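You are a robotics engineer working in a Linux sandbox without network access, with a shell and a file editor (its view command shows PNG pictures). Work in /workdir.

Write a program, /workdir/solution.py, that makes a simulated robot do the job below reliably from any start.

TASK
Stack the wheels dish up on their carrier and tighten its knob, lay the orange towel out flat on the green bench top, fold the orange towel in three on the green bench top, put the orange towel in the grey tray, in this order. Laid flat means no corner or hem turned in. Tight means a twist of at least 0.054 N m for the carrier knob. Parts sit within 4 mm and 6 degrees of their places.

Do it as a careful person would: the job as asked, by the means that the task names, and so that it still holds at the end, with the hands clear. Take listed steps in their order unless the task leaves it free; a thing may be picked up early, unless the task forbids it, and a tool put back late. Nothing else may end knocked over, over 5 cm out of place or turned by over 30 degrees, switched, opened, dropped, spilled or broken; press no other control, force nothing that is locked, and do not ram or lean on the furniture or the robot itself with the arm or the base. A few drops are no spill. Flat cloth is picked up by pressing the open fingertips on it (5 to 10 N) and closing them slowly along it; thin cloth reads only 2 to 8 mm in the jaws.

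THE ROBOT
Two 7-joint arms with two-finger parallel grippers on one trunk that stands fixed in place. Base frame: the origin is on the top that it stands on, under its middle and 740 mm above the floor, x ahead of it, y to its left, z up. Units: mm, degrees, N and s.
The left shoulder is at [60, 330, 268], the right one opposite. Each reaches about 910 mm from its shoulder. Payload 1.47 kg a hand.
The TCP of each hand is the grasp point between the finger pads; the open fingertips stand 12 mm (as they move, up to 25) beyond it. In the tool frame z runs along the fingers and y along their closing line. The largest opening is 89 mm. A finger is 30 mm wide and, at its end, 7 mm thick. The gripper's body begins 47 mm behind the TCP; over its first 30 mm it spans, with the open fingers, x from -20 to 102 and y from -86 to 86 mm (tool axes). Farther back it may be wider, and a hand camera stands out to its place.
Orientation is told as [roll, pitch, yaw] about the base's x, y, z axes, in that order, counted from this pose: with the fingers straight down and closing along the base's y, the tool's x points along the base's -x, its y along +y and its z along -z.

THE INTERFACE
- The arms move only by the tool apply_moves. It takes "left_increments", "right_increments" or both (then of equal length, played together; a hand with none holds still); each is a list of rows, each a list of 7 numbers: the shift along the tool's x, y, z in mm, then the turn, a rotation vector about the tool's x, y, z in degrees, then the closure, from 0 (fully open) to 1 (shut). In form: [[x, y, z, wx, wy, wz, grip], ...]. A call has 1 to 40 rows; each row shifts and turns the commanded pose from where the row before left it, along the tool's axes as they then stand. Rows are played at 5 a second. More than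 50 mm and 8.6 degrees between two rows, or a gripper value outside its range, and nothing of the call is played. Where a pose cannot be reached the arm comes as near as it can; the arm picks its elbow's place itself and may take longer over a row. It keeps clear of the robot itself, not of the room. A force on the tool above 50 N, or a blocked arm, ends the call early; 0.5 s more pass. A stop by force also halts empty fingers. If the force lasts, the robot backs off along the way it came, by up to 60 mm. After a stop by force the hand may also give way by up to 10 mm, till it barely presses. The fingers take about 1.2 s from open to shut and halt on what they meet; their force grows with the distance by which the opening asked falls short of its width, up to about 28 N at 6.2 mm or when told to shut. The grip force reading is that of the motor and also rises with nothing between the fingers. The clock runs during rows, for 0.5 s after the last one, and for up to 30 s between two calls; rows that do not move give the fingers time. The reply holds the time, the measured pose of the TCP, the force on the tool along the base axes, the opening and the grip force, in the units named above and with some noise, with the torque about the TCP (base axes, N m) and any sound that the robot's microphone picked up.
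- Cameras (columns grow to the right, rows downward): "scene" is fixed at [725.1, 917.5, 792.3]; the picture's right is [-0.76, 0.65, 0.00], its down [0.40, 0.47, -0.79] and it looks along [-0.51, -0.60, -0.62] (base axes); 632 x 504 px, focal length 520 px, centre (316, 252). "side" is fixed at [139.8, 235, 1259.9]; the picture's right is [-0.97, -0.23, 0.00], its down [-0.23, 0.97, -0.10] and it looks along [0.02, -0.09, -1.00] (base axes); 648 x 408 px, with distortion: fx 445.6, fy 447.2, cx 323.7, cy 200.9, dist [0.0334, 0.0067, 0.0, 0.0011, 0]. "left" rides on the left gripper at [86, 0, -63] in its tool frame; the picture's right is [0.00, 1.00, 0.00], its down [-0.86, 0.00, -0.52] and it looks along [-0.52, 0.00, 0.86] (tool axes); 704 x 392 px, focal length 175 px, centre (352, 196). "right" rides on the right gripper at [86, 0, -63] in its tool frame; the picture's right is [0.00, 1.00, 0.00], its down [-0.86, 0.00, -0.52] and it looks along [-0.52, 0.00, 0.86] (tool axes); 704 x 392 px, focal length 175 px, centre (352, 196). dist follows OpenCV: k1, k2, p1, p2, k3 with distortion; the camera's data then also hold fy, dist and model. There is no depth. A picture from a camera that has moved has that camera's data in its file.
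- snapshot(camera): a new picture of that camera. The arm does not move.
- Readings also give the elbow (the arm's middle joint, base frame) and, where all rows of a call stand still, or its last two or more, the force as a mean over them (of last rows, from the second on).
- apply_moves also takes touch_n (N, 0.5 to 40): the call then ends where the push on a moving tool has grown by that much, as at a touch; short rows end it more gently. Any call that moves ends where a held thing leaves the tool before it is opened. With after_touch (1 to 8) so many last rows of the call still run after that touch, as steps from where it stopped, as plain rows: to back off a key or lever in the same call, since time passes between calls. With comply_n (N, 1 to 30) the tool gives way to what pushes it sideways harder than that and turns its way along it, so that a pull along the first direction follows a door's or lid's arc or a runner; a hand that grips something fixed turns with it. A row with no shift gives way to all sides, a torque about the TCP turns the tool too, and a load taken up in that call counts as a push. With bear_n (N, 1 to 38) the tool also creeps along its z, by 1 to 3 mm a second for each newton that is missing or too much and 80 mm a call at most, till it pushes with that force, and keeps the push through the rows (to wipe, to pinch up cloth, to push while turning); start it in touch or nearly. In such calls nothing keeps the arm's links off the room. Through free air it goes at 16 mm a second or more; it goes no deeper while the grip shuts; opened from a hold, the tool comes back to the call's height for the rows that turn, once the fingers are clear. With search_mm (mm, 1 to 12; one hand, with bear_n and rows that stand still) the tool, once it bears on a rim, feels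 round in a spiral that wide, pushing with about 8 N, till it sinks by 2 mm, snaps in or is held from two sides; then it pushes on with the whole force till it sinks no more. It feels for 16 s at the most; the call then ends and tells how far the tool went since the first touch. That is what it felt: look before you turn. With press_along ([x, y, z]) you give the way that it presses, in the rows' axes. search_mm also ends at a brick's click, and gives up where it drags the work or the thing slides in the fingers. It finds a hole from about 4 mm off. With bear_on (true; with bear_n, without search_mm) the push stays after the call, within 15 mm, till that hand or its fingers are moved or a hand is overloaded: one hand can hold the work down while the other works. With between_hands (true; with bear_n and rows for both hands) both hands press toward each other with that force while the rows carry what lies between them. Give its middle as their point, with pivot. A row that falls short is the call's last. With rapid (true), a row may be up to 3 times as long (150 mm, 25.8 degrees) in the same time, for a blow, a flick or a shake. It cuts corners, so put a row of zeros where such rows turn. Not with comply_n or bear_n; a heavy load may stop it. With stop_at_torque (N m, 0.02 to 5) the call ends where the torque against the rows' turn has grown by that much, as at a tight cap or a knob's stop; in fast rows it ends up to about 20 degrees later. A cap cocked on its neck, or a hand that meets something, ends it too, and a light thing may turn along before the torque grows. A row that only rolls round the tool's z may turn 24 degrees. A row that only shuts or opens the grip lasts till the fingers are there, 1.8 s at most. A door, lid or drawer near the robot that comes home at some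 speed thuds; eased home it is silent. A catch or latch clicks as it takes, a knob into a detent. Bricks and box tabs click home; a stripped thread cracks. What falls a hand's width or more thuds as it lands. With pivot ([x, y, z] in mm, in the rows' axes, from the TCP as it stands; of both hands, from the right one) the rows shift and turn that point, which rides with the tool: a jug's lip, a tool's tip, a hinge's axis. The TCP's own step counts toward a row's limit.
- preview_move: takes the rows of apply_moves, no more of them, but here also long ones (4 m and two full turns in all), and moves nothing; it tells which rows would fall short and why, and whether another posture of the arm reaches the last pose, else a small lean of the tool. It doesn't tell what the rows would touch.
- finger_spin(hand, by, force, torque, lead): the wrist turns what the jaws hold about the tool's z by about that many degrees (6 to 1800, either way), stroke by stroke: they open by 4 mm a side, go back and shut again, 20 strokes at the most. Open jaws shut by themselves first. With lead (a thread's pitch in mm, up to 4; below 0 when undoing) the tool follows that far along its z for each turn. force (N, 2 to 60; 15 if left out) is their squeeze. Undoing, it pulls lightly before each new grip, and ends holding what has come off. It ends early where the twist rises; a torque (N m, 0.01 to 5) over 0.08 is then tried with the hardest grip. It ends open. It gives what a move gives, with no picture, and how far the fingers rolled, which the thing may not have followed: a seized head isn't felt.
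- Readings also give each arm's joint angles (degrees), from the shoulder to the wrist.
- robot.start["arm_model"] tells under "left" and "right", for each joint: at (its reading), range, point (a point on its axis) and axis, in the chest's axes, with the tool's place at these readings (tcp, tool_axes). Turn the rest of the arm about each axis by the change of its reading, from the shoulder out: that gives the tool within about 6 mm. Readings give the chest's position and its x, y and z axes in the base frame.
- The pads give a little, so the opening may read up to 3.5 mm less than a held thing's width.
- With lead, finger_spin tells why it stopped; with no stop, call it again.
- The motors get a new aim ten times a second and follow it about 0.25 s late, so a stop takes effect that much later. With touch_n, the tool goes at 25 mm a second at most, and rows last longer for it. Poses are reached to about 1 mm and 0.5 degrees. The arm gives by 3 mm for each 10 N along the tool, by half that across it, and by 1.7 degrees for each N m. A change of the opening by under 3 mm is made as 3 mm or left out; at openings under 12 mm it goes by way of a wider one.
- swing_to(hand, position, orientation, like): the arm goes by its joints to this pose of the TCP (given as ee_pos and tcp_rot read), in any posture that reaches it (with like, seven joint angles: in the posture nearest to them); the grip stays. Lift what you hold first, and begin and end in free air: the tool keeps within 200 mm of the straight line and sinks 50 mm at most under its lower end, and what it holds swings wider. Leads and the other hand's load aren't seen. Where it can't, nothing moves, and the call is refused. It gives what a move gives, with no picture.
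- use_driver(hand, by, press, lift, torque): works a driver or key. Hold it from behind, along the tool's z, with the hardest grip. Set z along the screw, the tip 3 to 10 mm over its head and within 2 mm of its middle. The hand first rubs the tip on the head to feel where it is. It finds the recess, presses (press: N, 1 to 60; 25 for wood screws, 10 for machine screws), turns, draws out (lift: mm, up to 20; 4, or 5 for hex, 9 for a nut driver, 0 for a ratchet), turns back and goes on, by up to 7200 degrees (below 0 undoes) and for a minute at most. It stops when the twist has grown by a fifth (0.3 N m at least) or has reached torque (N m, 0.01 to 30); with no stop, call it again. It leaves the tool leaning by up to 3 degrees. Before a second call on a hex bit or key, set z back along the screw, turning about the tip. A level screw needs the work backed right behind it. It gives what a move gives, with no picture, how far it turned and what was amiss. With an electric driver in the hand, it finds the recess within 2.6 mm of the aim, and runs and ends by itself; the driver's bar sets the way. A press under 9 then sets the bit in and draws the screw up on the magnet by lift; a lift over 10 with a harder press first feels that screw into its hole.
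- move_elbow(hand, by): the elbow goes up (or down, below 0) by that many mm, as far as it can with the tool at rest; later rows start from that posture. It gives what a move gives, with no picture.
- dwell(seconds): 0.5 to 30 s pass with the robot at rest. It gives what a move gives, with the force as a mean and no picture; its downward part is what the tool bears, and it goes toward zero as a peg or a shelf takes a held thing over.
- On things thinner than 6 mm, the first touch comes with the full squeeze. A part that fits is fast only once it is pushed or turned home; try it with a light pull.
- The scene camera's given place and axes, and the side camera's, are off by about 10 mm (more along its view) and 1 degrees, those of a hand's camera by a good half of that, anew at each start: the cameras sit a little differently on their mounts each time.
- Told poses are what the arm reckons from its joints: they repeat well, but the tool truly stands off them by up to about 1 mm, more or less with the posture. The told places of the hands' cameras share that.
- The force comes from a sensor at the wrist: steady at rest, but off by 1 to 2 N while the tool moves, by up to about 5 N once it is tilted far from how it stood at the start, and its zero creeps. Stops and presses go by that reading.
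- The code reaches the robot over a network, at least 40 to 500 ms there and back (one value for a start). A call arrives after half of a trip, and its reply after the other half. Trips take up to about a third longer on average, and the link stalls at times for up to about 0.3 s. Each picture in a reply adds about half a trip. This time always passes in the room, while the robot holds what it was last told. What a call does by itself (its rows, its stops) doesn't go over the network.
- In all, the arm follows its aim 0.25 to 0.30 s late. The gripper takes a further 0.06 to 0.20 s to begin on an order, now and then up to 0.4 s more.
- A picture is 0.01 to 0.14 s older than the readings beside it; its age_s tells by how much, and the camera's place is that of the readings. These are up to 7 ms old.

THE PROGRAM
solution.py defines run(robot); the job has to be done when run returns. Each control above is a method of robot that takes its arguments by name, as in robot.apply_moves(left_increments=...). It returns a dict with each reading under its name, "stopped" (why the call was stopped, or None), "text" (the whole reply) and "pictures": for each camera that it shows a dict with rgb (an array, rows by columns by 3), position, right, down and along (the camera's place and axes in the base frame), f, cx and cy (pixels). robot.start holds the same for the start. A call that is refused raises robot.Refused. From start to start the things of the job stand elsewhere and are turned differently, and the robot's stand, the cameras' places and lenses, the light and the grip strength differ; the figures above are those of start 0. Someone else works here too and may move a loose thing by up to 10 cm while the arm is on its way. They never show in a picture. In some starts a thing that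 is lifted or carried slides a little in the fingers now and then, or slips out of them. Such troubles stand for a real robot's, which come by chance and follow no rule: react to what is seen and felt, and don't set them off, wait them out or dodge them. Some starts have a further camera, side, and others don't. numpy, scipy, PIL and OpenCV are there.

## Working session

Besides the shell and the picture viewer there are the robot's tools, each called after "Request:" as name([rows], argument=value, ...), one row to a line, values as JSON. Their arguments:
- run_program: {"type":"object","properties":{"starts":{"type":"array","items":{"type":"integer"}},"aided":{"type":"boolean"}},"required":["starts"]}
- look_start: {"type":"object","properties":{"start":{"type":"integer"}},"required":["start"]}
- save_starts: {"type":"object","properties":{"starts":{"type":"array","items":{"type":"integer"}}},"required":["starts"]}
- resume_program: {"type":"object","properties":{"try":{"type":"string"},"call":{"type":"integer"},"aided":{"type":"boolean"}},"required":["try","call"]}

Start 0 reads:
clock: 0.0
left_ee_pos: [90.5, 729.3, 303.9]
left_tcp_rot: [-0.1, -0.2, 0.0]
left_contact_force: [0.0, 0.0, 0.0]
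left_wrist_torque: [0.0, 0.0, 0.0]
left_gripper_width: 88.8
left_finger_force: 0.0
left_joint angles: [-86.0, -15.2, 0.2, 120.2, 0.3, 75.1, 94.2]
left_elbow: [58.1, 304.0, 565.0]
right_ee_pos: [462.1, 26.1, 320.0]
right_tcp_rot: [0.0, 0.0, 0.0]
right_contact_force: [0.0, 0.0, 0.0]
right_wrist_torque: [0.0, 0.0, 0.0]
right_gripper_width: 88.8
right_finger_force: 0.2
right_joint angles: [35.1, 11.8, 7.4, 87.4, -1.6, 80.9, -137.4]
right_elbow: [147.0, -261.0, 544.0]
chest position: [-0.0, -0.0, 268.1]
chest axes: [[1.0, -0.0002, 0.0], [0.0002, 1.0, 0.0], [0.0, 0.0, 1.0]]
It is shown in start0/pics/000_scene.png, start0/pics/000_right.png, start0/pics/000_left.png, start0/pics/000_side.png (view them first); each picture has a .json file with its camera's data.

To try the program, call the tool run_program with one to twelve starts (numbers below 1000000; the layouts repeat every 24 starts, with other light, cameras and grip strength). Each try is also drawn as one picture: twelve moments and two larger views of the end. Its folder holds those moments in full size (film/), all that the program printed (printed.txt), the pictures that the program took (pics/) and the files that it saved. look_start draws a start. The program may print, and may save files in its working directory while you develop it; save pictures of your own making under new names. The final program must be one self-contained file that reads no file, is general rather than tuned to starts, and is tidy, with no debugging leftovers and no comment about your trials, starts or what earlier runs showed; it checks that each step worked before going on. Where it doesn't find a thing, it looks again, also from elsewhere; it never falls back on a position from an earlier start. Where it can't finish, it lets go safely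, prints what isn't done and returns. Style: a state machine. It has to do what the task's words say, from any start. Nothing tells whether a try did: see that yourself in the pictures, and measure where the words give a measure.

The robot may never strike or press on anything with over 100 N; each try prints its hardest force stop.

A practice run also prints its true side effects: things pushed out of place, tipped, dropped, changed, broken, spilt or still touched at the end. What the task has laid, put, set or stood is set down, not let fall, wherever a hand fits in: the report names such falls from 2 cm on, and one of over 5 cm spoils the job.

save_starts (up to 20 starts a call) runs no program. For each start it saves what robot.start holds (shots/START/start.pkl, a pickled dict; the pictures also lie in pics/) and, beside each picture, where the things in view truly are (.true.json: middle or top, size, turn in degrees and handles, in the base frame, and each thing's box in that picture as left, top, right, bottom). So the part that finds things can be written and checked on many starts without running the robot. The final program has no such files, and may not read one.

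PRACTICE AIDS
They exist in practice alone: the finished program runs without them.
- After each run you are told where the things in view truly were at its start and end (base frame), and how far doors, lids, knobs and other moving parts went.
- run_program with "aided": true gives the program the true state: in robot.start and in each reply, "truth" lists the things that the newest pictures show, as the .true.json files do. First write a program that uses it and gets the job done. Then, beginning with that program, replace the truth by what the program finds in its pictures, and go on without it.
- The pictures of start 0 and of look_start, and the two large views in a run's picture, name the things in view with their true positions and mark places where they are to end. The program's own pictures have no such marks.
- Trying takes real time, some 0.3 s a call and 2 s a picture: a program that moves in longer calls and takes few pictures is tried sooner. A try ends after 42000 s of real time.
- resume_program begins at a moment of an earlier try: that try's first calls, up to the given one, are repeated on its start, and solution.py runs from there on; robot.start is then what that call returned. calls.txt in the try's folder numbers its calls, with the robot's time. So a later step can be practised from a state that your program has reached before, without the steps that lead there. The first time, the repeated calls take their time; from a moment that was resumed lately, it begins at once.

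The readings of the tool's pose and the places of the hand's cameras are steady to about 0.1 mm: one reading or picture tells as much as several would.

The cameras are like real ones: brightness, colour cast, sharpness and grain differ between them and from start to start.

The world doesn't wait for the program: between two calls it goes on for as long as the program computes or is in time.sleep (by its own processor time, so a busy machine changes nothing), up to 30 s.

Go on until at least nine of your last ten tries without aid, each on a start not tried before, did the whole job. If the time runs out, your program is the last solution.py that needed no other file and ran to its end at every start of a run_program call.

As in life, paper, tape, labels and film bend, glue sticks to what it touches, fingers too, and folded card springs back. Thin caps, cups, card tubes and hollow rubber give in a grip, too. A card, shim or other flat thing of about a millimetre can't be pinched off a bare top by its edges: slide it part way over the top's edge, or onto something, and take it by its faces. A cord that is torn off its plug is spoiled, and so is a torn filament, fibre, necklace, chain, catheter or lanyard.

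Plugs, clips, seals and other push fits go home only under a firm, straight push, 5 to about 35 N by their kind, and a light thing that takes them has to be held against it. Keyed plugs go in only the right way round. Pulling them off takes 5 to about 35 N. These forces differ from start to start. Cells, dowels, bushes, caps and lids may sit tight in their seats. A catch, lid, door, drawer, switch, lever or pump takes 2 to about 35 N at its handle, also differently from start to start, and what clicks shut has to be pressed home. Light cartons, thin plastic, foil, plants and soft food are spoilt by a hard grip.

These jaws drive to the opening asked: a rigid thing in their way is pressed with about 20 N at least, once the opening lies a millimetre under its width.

```bash
cd /workdir; ls -laR . | head -50; cat start0/pics/*.json; nproc; free -g; python3 -c "import cv2, numpy, scipy; print(cv2.__version__, numpy.__version__, scipy.__version__)"; python3 --version; pip list 2>/dev/null
```

```text
.:
total 16
drwxr-xr-x  4 agent agent 4096 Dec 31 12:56 .
drwxr-xr-x 22 root  root  4096 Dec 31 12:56 ..
drwxr-xr-x  2 agent agent 4096 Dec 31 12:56 pics
drwxr-xr-x  3 agent agent 4096 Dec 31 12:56 start0

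./pics:
total 8
drwxr-xr-x 2 agent agent 4096 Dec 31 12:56 .
drwxr-xr-x 4 agent agent 4096 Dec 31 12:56 ..

./start0:
total 12
drwxr-xr-x 3 agent agent 4096 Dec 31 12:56 .
drwxr-xr-x 4 agent agent 4096 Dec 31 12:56 ..
drwxr-xr-x 2 agent agent 4096 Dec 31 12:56 pics

./start0/pics:
total 1480
drwxr-xr-x 2 agent agent   4096 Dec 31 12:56 .
drwxr-xr-x 3 agent agent   4096 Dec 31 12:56 ..
-rw-r--r-- 1 agent agent    189 Jan  1  1970 000_left.json
-rw-r--r-- 1 agent agent 355246 Jan  1  1970 000_left.png
-rw-r--r-- 1 agent agent    192 Jan  1  1970 000_right.json
-rw-r--r-- 1 agent agent 383754 Jan  1  1970 000_right.png
-rw-r--r-- 1 agent agent    193 Jan  1  1970 000_scene.json
-rw-r--r-- 1 agent agent 425783 Jan  1  1970 000_scene.png
-rw-r--r-- 1 agent agent    271 Jan  1  1970 000_side.json
-rw-r--r-- 1 agent agent 321025 Jan  1  1970 000_side.png
{"position": [4.0, 729.3, 366.9], "right": [0.0001, 1.0, -0.0023], "down": [0.8539, 0.0011, 0.5203], "along": [0.5203, -0.002, -0.8539], "f": 175.4, "cx": 352.0, "cy": 196.0, "age_s": 0.11}{"position": [375.4, 26.4, 382.7], "right": [0.0006, 1.0, -0.0012], "down": [0.8552, 0.0001, 0.5183], "along": [0.5183, -0.0014, -0.8552], "f": 175.4, "cx": 352.0, "cy": 196.0, "age_s": 0.091}{"position": [725.1, 917.5, 792.3], "right": [-0.7639, 0.6453, 0.0], "down": [0.398, 0.4712, -0.7871], "along": [-0.508, -0.6013, -0.6168], "f": 519.6, "cx": 316.0, "cy": 252.0, "age_s": 0.108}{"position": [139.8, 235.0, 1259.9], "right": [-0.9728, -0.2315, 0.0], "down": [-0.2304, 0.9683, -0.0963], "along": [0.0223, -0.0937, -0.9954], "f": 445.6, "cx": 323.7, "cy": 200.9, "fy": 447.2, "dist": [0.0334, 0.0067, 0.0, 0.0011, 0], "model": "radial", "age_s": 0.091}2
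               total        used        free      shared  buff/cache   available
Mem:               3           0           3           0           0           3
Swap:              0           0           0
4.12.0 2.3.5 1.16.1
Python 3.13.15
```

View /workdir/start0/pics/000_scene.png

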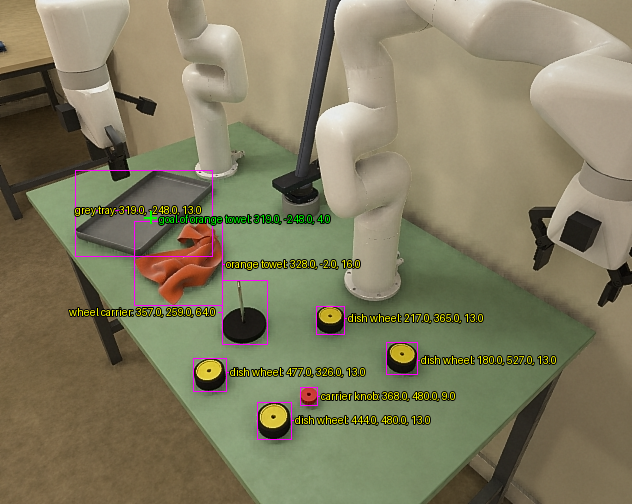

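View /workdir/start0/pics/000_right.png

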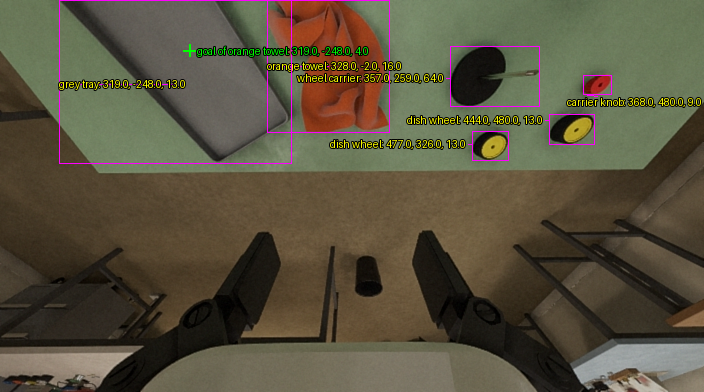

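View /workdir/start0/pics/000_left.png

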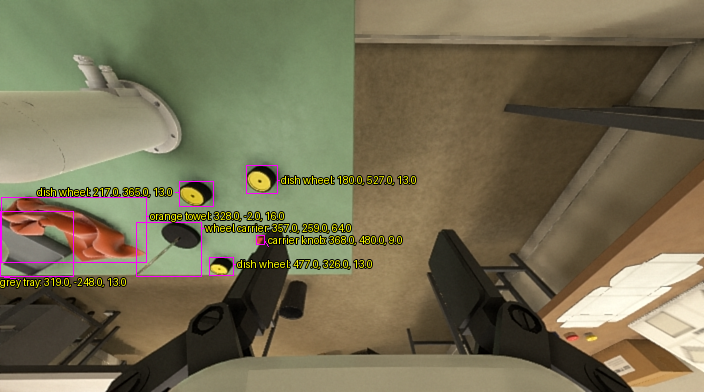

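View /workdir/start0/pics/000_side.png

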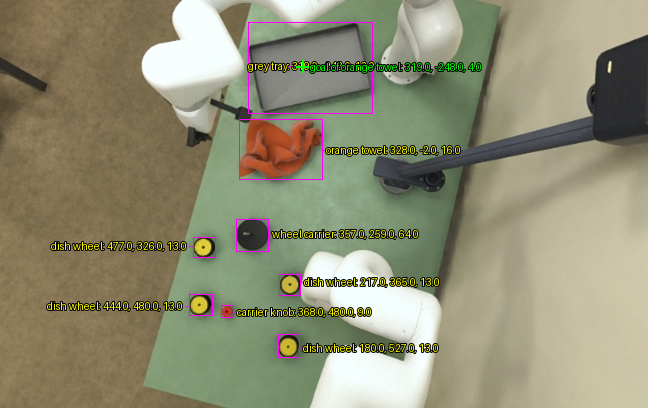

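Request:
save_starts(starts=[0,1,2,3,4,5,6,7,8,9,10,11,12,13,14,15,16,17,18,19])

```text
shots/0: start.pkl, pics/000_scene.true.json, pics/000_right.true.json, pics/000_left.true.json, pics/000_side.true.json
shots/1: start.pkl, pics/000_scene.true.json, pics/000_right.true.json, pics/000_left.true.json, pics/000_side.true.json
shots/2: start.pkl, pics/000_scene.true.json, pics/000_right.true.json, pics/000_left.true.json, pics/000_side.true.json
shots/3: start.pkl, pics/000_scene.true.json, pics/000_right.true.json, pics/000_left.true.json, pics/000_side.true.json
shots/4: start.pkl, pics/000_scene.true.json, pics/000_right.true.json, pics/000_left.true.json, pics/000_side.true.json
shots/5: start.pkl, pics/000_scene.true.json, pics/000_right.true.json, pics/000_left.true.json, pics/000_side.true.json
shots/6: start.pkl, pics/000_scene.true.json, pics/000_right.true.json, pics/000_left.true.json, pics/000_side.true.json
shots/7: start.pkl, pics/000_scene.true.json, pics/000_right.true.json, pics/000_left.true.json, pics/000_side.true.json
shots/8: start.pkl, pics/000_scene.true.json, pics/000_right.true.json, pics/000_left.true.json, pics/000_side.true.json
shots/9: start.pkl, pics/000_scene.true.json, pics/000_right.true.json, pics/000_left.true.json, pics/000_side.true.json
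shots/10: start.pkl, pics/000_scene.true.json, pics/000_right.true.json, pics/000_left.true.json, pics/000_side.true.json
shots/11: start.pkl, pics/000_scene.true.json, pics/000_right.true.json, pics/000_left.true.json, pics/000_side.true.json
shots/12: start.pkl, pics/000_scene.true.json, pics/000_right.true.json, pics/000_left.true.json, pics/000_side.true.json
shots/13: start.pkl, pics/000_scene.true.json, pics/000_right.true.json, pics/000_left.true.json, pics/000_side.true.json
shots/14: start.pkl, pics/000_scene.true.json, pics/000_right.true.json, pics/000_left.true.json, pics/000_side.true.json
shots/15: start.pkl, pics/000_scene.true.json, pics/000_right.true.json, pics/000_left.true.json, pics/000_side.true.json
shots/16: start.pkl, pics/000_scene.true.json, pics/000_right.true.json, pics/000_left.true.json, pics/000_side.true.json
shots/17: start.pkl, pics/000_scene.true.json, pics/000_right.true.json, pics/000_left.true.json, pics/000_side.true.json
shots/18: start.pkl, pics/000_scene.true.json, pics/000_right.true.json, pics/000_left.true.json, pics/000_side.true.json
shots/19: start.pkl, pics/000_scene.true.json, pics/000_right.true.json, pics/000_left.true.json, pics/000_side.true.json
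```

```bash
cd /workdir; ls -R shots/0; cat shots/0/pics/000_scene.true.json; echo; python3 -c "
import pickle
d=pickle.load(open('shots/0/start.pkl','rb'))
for k,v in d.items():
    if k=='pictures':
        for c,p in v.items(): print(c,{a:(b if a!='rgb' else b.shape) for a,b in p.items()})
    else: print(k,repr(v))
"
```

```text
shots/0:
pics
start.pkl

shots/0/pics:
000_left.json
000_left.png
000_left.true.json
000_right.json
000_right.png
000_right.true.json
000_scene.json
000_scene.png
000_scene.true.json
000_side.json
000_side.png
000_side.true.json
{"time_s": 0.0, "things": [{"name": "wheel carrier", "centre": [357.0, 259.0, 64.0], "size": [90.0, 90.0, 127.0], "yaw": -33.0, "tilt": 0, "foot_top_z": [0.0, 127.0], "box": [222, 280, 267, 344]}, {"name": "dish wheel", "centre": [477.0, 326.0, 13.0], "size": [56.0, 55.0, 26.0], "yaw": -72.0, "tilt": 0, "foot_top_z": [0.0, 26.0], "box": [193, 358, 226, 391]}, {"name": "dish wheel", "centre": [444.0, 480.0, 13.0], "size": [56.0, 55.0, 26.0], "yaw": -39.0, "tilt": 0, "foot_top_z": [0.0, 26.0], "box": [257, 402, 291, 439]}, {"name": "dish wheel", "centre": [180.0, 527.0, 13.0], "size": [56.0, 55.0, 26.0], "yaw": -99.0, "tilt": 0, "foot_top_z": [0.0, 26.0], "box": [386, 342, 417, 374]}, {"name": "dish wheel", "centre": [217.0, 365.0, 13.0], "size": [56.0, 55.0, 26.0], "yaw": -43.0, "tilt": 0, "foot_top_z": [0.0, 26.0], "box": [316, 306, 344, 334]}, {"name": "carrier knob", "centre": [368.0, 480.0, 9.0], "size": [30.0, 30.0, 18.0], "yaw": 125.0, "tilt": 0, "foot_top_z": [0.0, 18.0], "box": [300, 387, 317, 405]}, {"name": "orange towel", "centre": [328.0, -2.0, 16.0], "corners": [[444.0, -60.0, 22.0], [436.0, 109.0, 1.0], [277.0, 48.0, 11.0], [268.0, -96.0, 8.0]], "top_z": 55.0, "own_corners": [[314.0, -66.0, 1.0], [235.0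, -38.0, 1.0], [436.0, 109.0, 1.0], [444.0, -60.0, 22.0]], "lies_open": 0.34, "box": [134, 221, 222, 305]}, {"name": "green bench top", "top": [180.0, 80.0, 0.0], "size": [1290.0, 710.0], "yaw": 90.0}, {"name": "grey tray", "top": [319.0, -248.0, 4.0], "size": [190.0, 320.0], "yaw": 117.0}, {"name": "grey tray", "centre": [319.0, -248.0, 13.0], "size": [200.0, 330.0, 25.0], "yaw": 117.0, "tilt": 0, "foot_top_z": [0.0, 25.0], "box": [75, 170, 212, 256]}]}
stopped None
text 'clock: 0.0\nleft_ee_pos: [90.5, 729.3, 303.9]\nleft_tcp_rot: [-0.1, -0.2, 0.0]\nleft_contact_force: [0.0, 0.0, 0.0]\nleft_wrist_torque: [0.0, 0.0, 0.0]\nleft_gripper_width: 88.8\nleft_finger_force: 0.0\nleft_joint angles: [-86.0, -15.2, 0.2, 120.2, 0.3, 75.1, 94.2]\nleft_elbow: [58.1, 304.0, 565.0]\nright_ee_pos: [462.1, 26.1, 320.0]\nright_tcp_rot: [0.0, 0.0, 0.0]\nright_contact_force: [0.0, 0.0, 0.0]\nright_wrist_torque: [0.0, 0.0, 0.0]\nright_gripper_width: 88.8\nright_finger_force: 0.2\nright_joint angles: [35.1, 11.8, 7.4, 87.4, -1.6, 80.9, -137.4]\nright_elbow: [147.0, -261.0, 544.0]\nchest position: [-0.0, -0.0, 268.1]\nchest axes: [[1.0, -0.0002, 0.0], [0.0002, 1.0, 0.0], [0.0, 0.0, 1.0]]'
clock 0.0
left_ee_pos [90.5, 729.3, 303.9]
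left_tcp_rot [-0.1, -0.2, 0.0]
left_contact_force [0.0, 0.0, 0.0]
left_wrist_torque [0.0, 0.0, 0.0]
left_gripper_width 88.8
left_finger_force 0.0
left_joint angles [-86.0, -15.2, 0.2, 120.2, 0.3, 75.1, 94.2]
left_elbow [58.1, 304.0, 565.0]
right_ee_pos [462.1, 26.1, 320.0]
right_tcp_rot [0.0, 0.0, 0.0]
right_contact_force [0.0, 0.0, 0.0]
right_wrist_torque [0.0, 0.0, 0.0]
right_gripper_width 88.8
right_finger_force 0.2
right_joint angles [35.1, 11.8, 7.4, 87.4, -1.6, 80.9, -137.4]
right_elbow [147.0, -261.0, 544.0]
chest position [-0.0, -0.0, 268.1]
chest axes [[1.0, -0.0002, 0.0], [0.0002, 1.0, 0.0], [0.0, 0.0, 1.0]]
scene {'position': array([725.1, 917.5, 792.3]), 'right': array([-0.7639,  0.6453,  0.    ]), 'down': array([ 0.398 ,  0.4712, -0.7871]), 'along': array([-0.508 , -0.6013, -0.6168]), 'f': 519.6, 'cx': 316.0, 'cy': 252.0, 'age_s': 0.108, 'rgb': (504, 632, 3)}
right {'position': array([375.4,  26.4, 382.7]), 'right': array([ 6.0e-04,  1.0e+00, -1.2e-03]), 'down': array([8.552e-01, 1.000e-04, 5.183e-01]), 'along': array([ 0.5183, -0.0014, -0.8552]), 'f': 175.4, 'cx': 352.0, 'cy': 196.0, 'age_s': 0.091, 'rgb': (392, 704, 3)}
left {'position': array([  4. , 729.3, 366.9]), 'right': array([ 1.0e-04,  1.0e+00, -2.3e-03]), 'down': array([0.8539, 0.0011, 0.5203]), 'along': array([ 0.5203, -0.002 , -0.8539]), 'f': 175.4, 'cx': 352.0, 'cy': 196.0, 'age_s': 0.11, 'rgb': (392, 704, 3)}
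side {'position': array([ 139.8,  235. , 1259.9]), 'right': array([-0.9728, -0.2315,  0.    ]), 'down': array([-0.2304,  0.9683, -0.0963]), 'along': array([ 0.0223, -0.0937, -0.9954]), 'f': 445.6, 'cx': 323.7, 'cy': 200.9, 'fy': 447.2, 'dist': array([0.0334, 0.0067, 0.    , 0.0011, 0.    ]), 'model': 'radial', 'age_s': 0.091, 'rgb': (408, 648, 3)}
arm_model {'left': {'at': [-85.99, -15.21, 0.22, 120.18, 0.26, 75.1, 94.18], 'range': [[-175.0, 175.0], [-116.0, 118.0], [-175.0, 175.0], [-3.0, 181.0], [-175.0, 175.0], [-95.0, 178.0], [-175.0, 175.0]], 'point': [[60.0, 330.0, 0.0], [60.0, 330.0, 0.0], [54.6, 253.3, 282.8], [58.4, 303.8, 296.5], [84.2, 653.8, 283.0], [84.2, 653.8, 283.0], [90.1, 729.4, 185.9]], 'axis': [[0.0, 0.0, -1.0], [-0.9975, 0.07, 0.0], [0.0184, 0.2617, -0.965], [-0.9973, 0.0737, 0.001], [-0.071, -0.9635, 0.2583], [-0.9974, 0.0726, -0.0034], [-0.0033, 0.0014, 1.0]], 'slides': [False, False, False, False, False, False, False], 'tcp': [90.5, 729.2, 36.1], 'tool_axes': [[-1.0, -0.0003, -0.0033], [-0.0003, 1.0, -0.0014], [0.0033, -0.0014, -1.0]]}, 'right': {'at': [35.13, 11.76, 7.38, 87.4, -1.57, 80.94, -137.38], 'range': [[-175.0, 175.0], [-116.0, 118.0], [-175.0, 175.0], [-3.0, 181.0], [-175.0, 175.0], [-95.0, 178.0], [-175.0, 175.0]], 'point': [[60.0, -330.0, 0.0], [60.0, -330.0, 0.0], [108.8, -295.6, 286.9], [146.6, -260.8, 276.3], [406.0, -25.2, 298.9], [406.0, -25.2, 298.9], [462.0, 26.2, 201.9]], 'axis': [[0.0, 0.0, 1.0], [-0.5754, 0.8179, 0.0], [0.1667, 0.1173, 0.979], [-0.6735, 0.7388, 0.0262], [0.727, 0.6683, -0.1574], [-0.6769, 0.7361, -0.0009], [0.0007, -0.0005, -1.0]], 'slides': [False, False, False, False, False, False, False], 'tcp': [462.1, 26.2, 52.1], 'tool_axes': [[-1.0, 0.0003, -0.0007], [0.0003, 1.0, -0.0005], [0.0007, -0.0005, -1.0]]}}
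```

```bash
cd /workdir; mkdir -p tmp; python3 -c "
import pickle,numpy as np
from PIL import Image
for k in range(0,20,6):
    ims=[]
    for s in range(k,k+6):
        d=pickle.load(open(f'shots/{min(s,19)}/start.pkl','rb'))
        print(s,{c:p['rgb'].shape for c,p in d['pictures'].items()}, d['pictures']['scene']['position'], d['left_ee_pos'], d['right_ee_pos'],d['left_tcp_rot'], d['right_tcp_rot'])
        ims.append(np.array(Image.fromarray(d['pictures']['scene']['rgb']).resize((632,504))))
    Image.fromarray(np.vstack([np.hstack(ims[:3]),np.hstack(ims[3:])])).save(f'tmp/m{k}.png')
"
```

```text
0 {'scene': (504, 632, 3), 'right': (392, 704, 3), 'left': (392, 704, 3), 'side': (408, 648, 3)} [725.1 917.5 792.3] [90.5, 729.3, 303.9] [462.1, 26.1, 320.0] [-0.1, -0.2, 0.0] [0.0, 0.0, 0.0]
1 {'scene': (504, 632, 3), 'right': (392, 704, 3), 'left': (392, 704, 3), 'side': (408, 648, 3)} [ 972.6 -300.1  738.8] [390.2, -35.0, 283.2] [396.3, -423.8, 344.2] [0.0, 0.0, 0.0] [0.0, 0.0, 0.1]
2 {'scene': (504, 632, 3), 'right': (392, 704, 3), 'left': (392, 704, 3), 'side': (408, 648, 3)} [ 872.1 -570.7  868.7] [460.2, -48.2, 253.4] [380.2, -516.0, 302.8] [0.1, 0.0, 0.0] [0.0, 0.0, 0.0]
3 {'scene': (504, 632, 3), 'right': (392, 704, 3), 'left': (392, 704, 3), 'side': (408, 648, 3)} [  937.3 -1003.8  1031.7] [462.3, 19.3, 276.3] [358.6, -396.0, 315.3] [0.0, 0.0, 0.0] [0.0, 0.0, 0.0]
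4 {'scene': (504, 632, 3), 'right': (392, 704, 3), 'left': (392, 704, 3), 'side': (408, 648, 3)} [ 886.7 -487.7  801. ] [459.1, -61.8, 259.4] [406.8, -406.3, 254.7] [0.0, 0.0, 0.0] [0.0, 0.0, 0.0]
5 {'scene': (504, 632, 3), 'right': (392, 704, 3), 'left': (392, 704, 3), 'side': (408, 648, 3)} [618.9 745.7 984.4] [76.3, 730.1, 296.4] [462.7, 8.0, 296.6] [-0.1, 0.1, 0.0] [0.0, -0.2, 0.0]
6 {'scene': (504, 632, 3), 'right': (392, 704, 3), 'left': (392, 704, 3), 'side': (408, 648, 3)} [ 932.1 -530.9  737.6] [462.5, -19.1, 288.1] [379.6, -477.1, 316.8] [0.0, 0.1, 0.0] [0.0, 0.0, -0.1]
7 {'scene': (504, 632, 3), 'right': (392, 704, 3), 'left': (392, 704, 3), 'side': (408, 648, 3)} [ 969.9 -333.7  836. ] [437.8, 147.9, 242.2] [410.2, -214.2, 283.6] [0.0, 0.1, -0.1] [0.0, 0.0, 0.0]
8 {'scene': (504, 632, 3), 'right': (392, 704, 3), 'left': (392, 704, 3), 'side': (408, 648, 3)} [908.1 173.7 891.2] [390.4, 248.9, 314.0] [381.4, -86.3, 305.2] [-0.2, 0.2, 0.3] [-0.1, -0.1, 0.1]
9 {'scene': (504, 632, 3), 'right': (392, 704, 3), 'left': (392, 704, 3), 'side': (408, 648, 3)} [ 759.5 -821.1  656.8] [411.8, 209.8, 263.6] [460.2, -173.0, 302.0] [0.3, 0.1, 0.0] [0.0, 0.0, 0.0]
10 {'scene': (504, 632, 3), 'right': (392, 704, 3), 'left': (392, 704, 3), 'side': (408, 648, 3)} [1024.5 -613.9  678.5] [454.0, -88.1, 247.7] [278.5, -427.9, 255.9] [0.0, 0.0, -0.1] [0.0, 0.1, 0.1]
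11 {'scene': (504, 632, 3), 'right': (392, 704, 3), 'left': (392, 704, 3), 'side': (408, 648, 3)} [1048.3 -546.6  649.3] [494.8, -4.3, 312.2] [438.0, -486.2, 288.3] [0.0, 0.0, 0.0] [0.0, 0.0, 0.0]
12 {'scene': (504, 632, 3), 'right': (392, 704, 3), 'left': (392, 704, 3), 'side': (408, 648, 3)} [ 861.8 -486.2  910.3] [387.5, -53.7, 283.0] [360.4, -389.4, 330.3] [0.0, 0.0, -0.1] [0.0, 0.0, 0.0]
13 {'scene': (504, 632, 3), 'right': (392, 704, 3), 'left': (392, 704, 3), 'side': (408, 648, 3)} [ 992.8 -553.2  706.2] [548.9, 29.6, 243.6] [458.2, -374.1, 294.2] [0.0, 0.0, 0.0] [-0.1, -0.1, -0.1]
14 {'scene': (504, 632, 3), 'right': (392, 704, 3), 'left': (392, 704, 3), 'side': (408, 648, 3)} [ 1005.4 -1060.7  1020. ] [454.8, -89.6, 258.8] [373.1, -521.1, 328.6] [-0.3, 0.0, 0.1] [0.0, 0.0, 0.0]
15 {'scene': (504, 632, 3), 'right': (392, 704, 3), 'left': (392, 704, 3), 'side': (408, 648, 3)} [ 747.8 -394.7  984. ] [459.6, 54.3, 274.7] [392.1, -245.9, 296.8] [-0.1, 0.0, -0.1] [0.0, -0.1, 0.0]
16 {'scene': (504, 632, 3), 'right': (392, 704, 3), 'left': (392, 704, 3), 'side': (408, 648, 3)} [951.9  43.9 779.5] [414.7, 204.9, 255.0] [422.3, -188.4, 314.0] [0.0, 0.0, 0.0] [0.0, 0.0, 0.0]
17 {'scene': (504, 632, 3), 'right': (392, 704, 3), 'left': (392, 704, 3), 'side': (408, 648, 3)} [1022.1  753.5  962.5] [406.5, 221.5, 317.6] [380.6, -93.8, 322.6] [0.0, 0.0, 0.0] [0.0, -0.1, 0.0]
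18 {'scene': (504, 632, 3), 'right': (392, 704, 3), 'left': (392, 704, 3), 'side': (408, 648, 3)} [680.3 845.8 804.3] [68.4, 730.4, 329.2] [386.3, 64.4, 338.0] [0.0, 0.0, 0.0] [0.0, 0.0, 0.0]
19 {'scene': (504, 632, 3), 'right': (392, 704, 3), 'left': (392, 704, 3), 'side': (408, 648, 3)} [  278.2 -1004.5   649.7] [447.7, 117.6, 259.4] [389.0, -251.0, 310.4] [0.0, 0.0, 0.0] [0.0, 0.0, 0.0]
20 {'scene': (504, 632, 3), 'right': (392, 704, 3), 'left': (392, 704, 3), 'side': (408, 648, 3)} [  278.2 -1004.5   649.7] [447.7, 117.6, 259.4] [389.0, -251.0, 310.4] [0.0, 0.0, 0.0] [0.0, 0.0, 0.0]
21 {'scene': (504, 632, 3), 'right': (392, 704, 3), 'left': (392, 704, 3), 'side': (408, 648, 3)} [  278.2 -1004.5   649.7] [447.7, 117.6, 259.4] [389.0, -251.0, 310.4] [0.0, 0.0, 0.0] [0.0, 0.0, 0.0]
22 {'scene': (504, 632, 3), 'right': (392, 704, 3), 'left': (392, 704, 3), 'side': (408, 648, 3)} [  278.2 -1004.5   649.7] [447.7, 117.6, 259.4] [389.0, -251.0, 310.4] [0.0, 0.0, 0.0] [0.0, 0.0, 0.0]
23 {'scene': (504, 632, 3), 'right': (392, 704, 3), 'left': (392, 704, 3), 'side': (408, 648, 3)} [  278.2 -1004.5   649.7] [447.7, 117.6, 259.4] [389.0, -251.0, 310.4] [0.0, 0.0, 0.0] [0.0, 0.0, 0.0]
```

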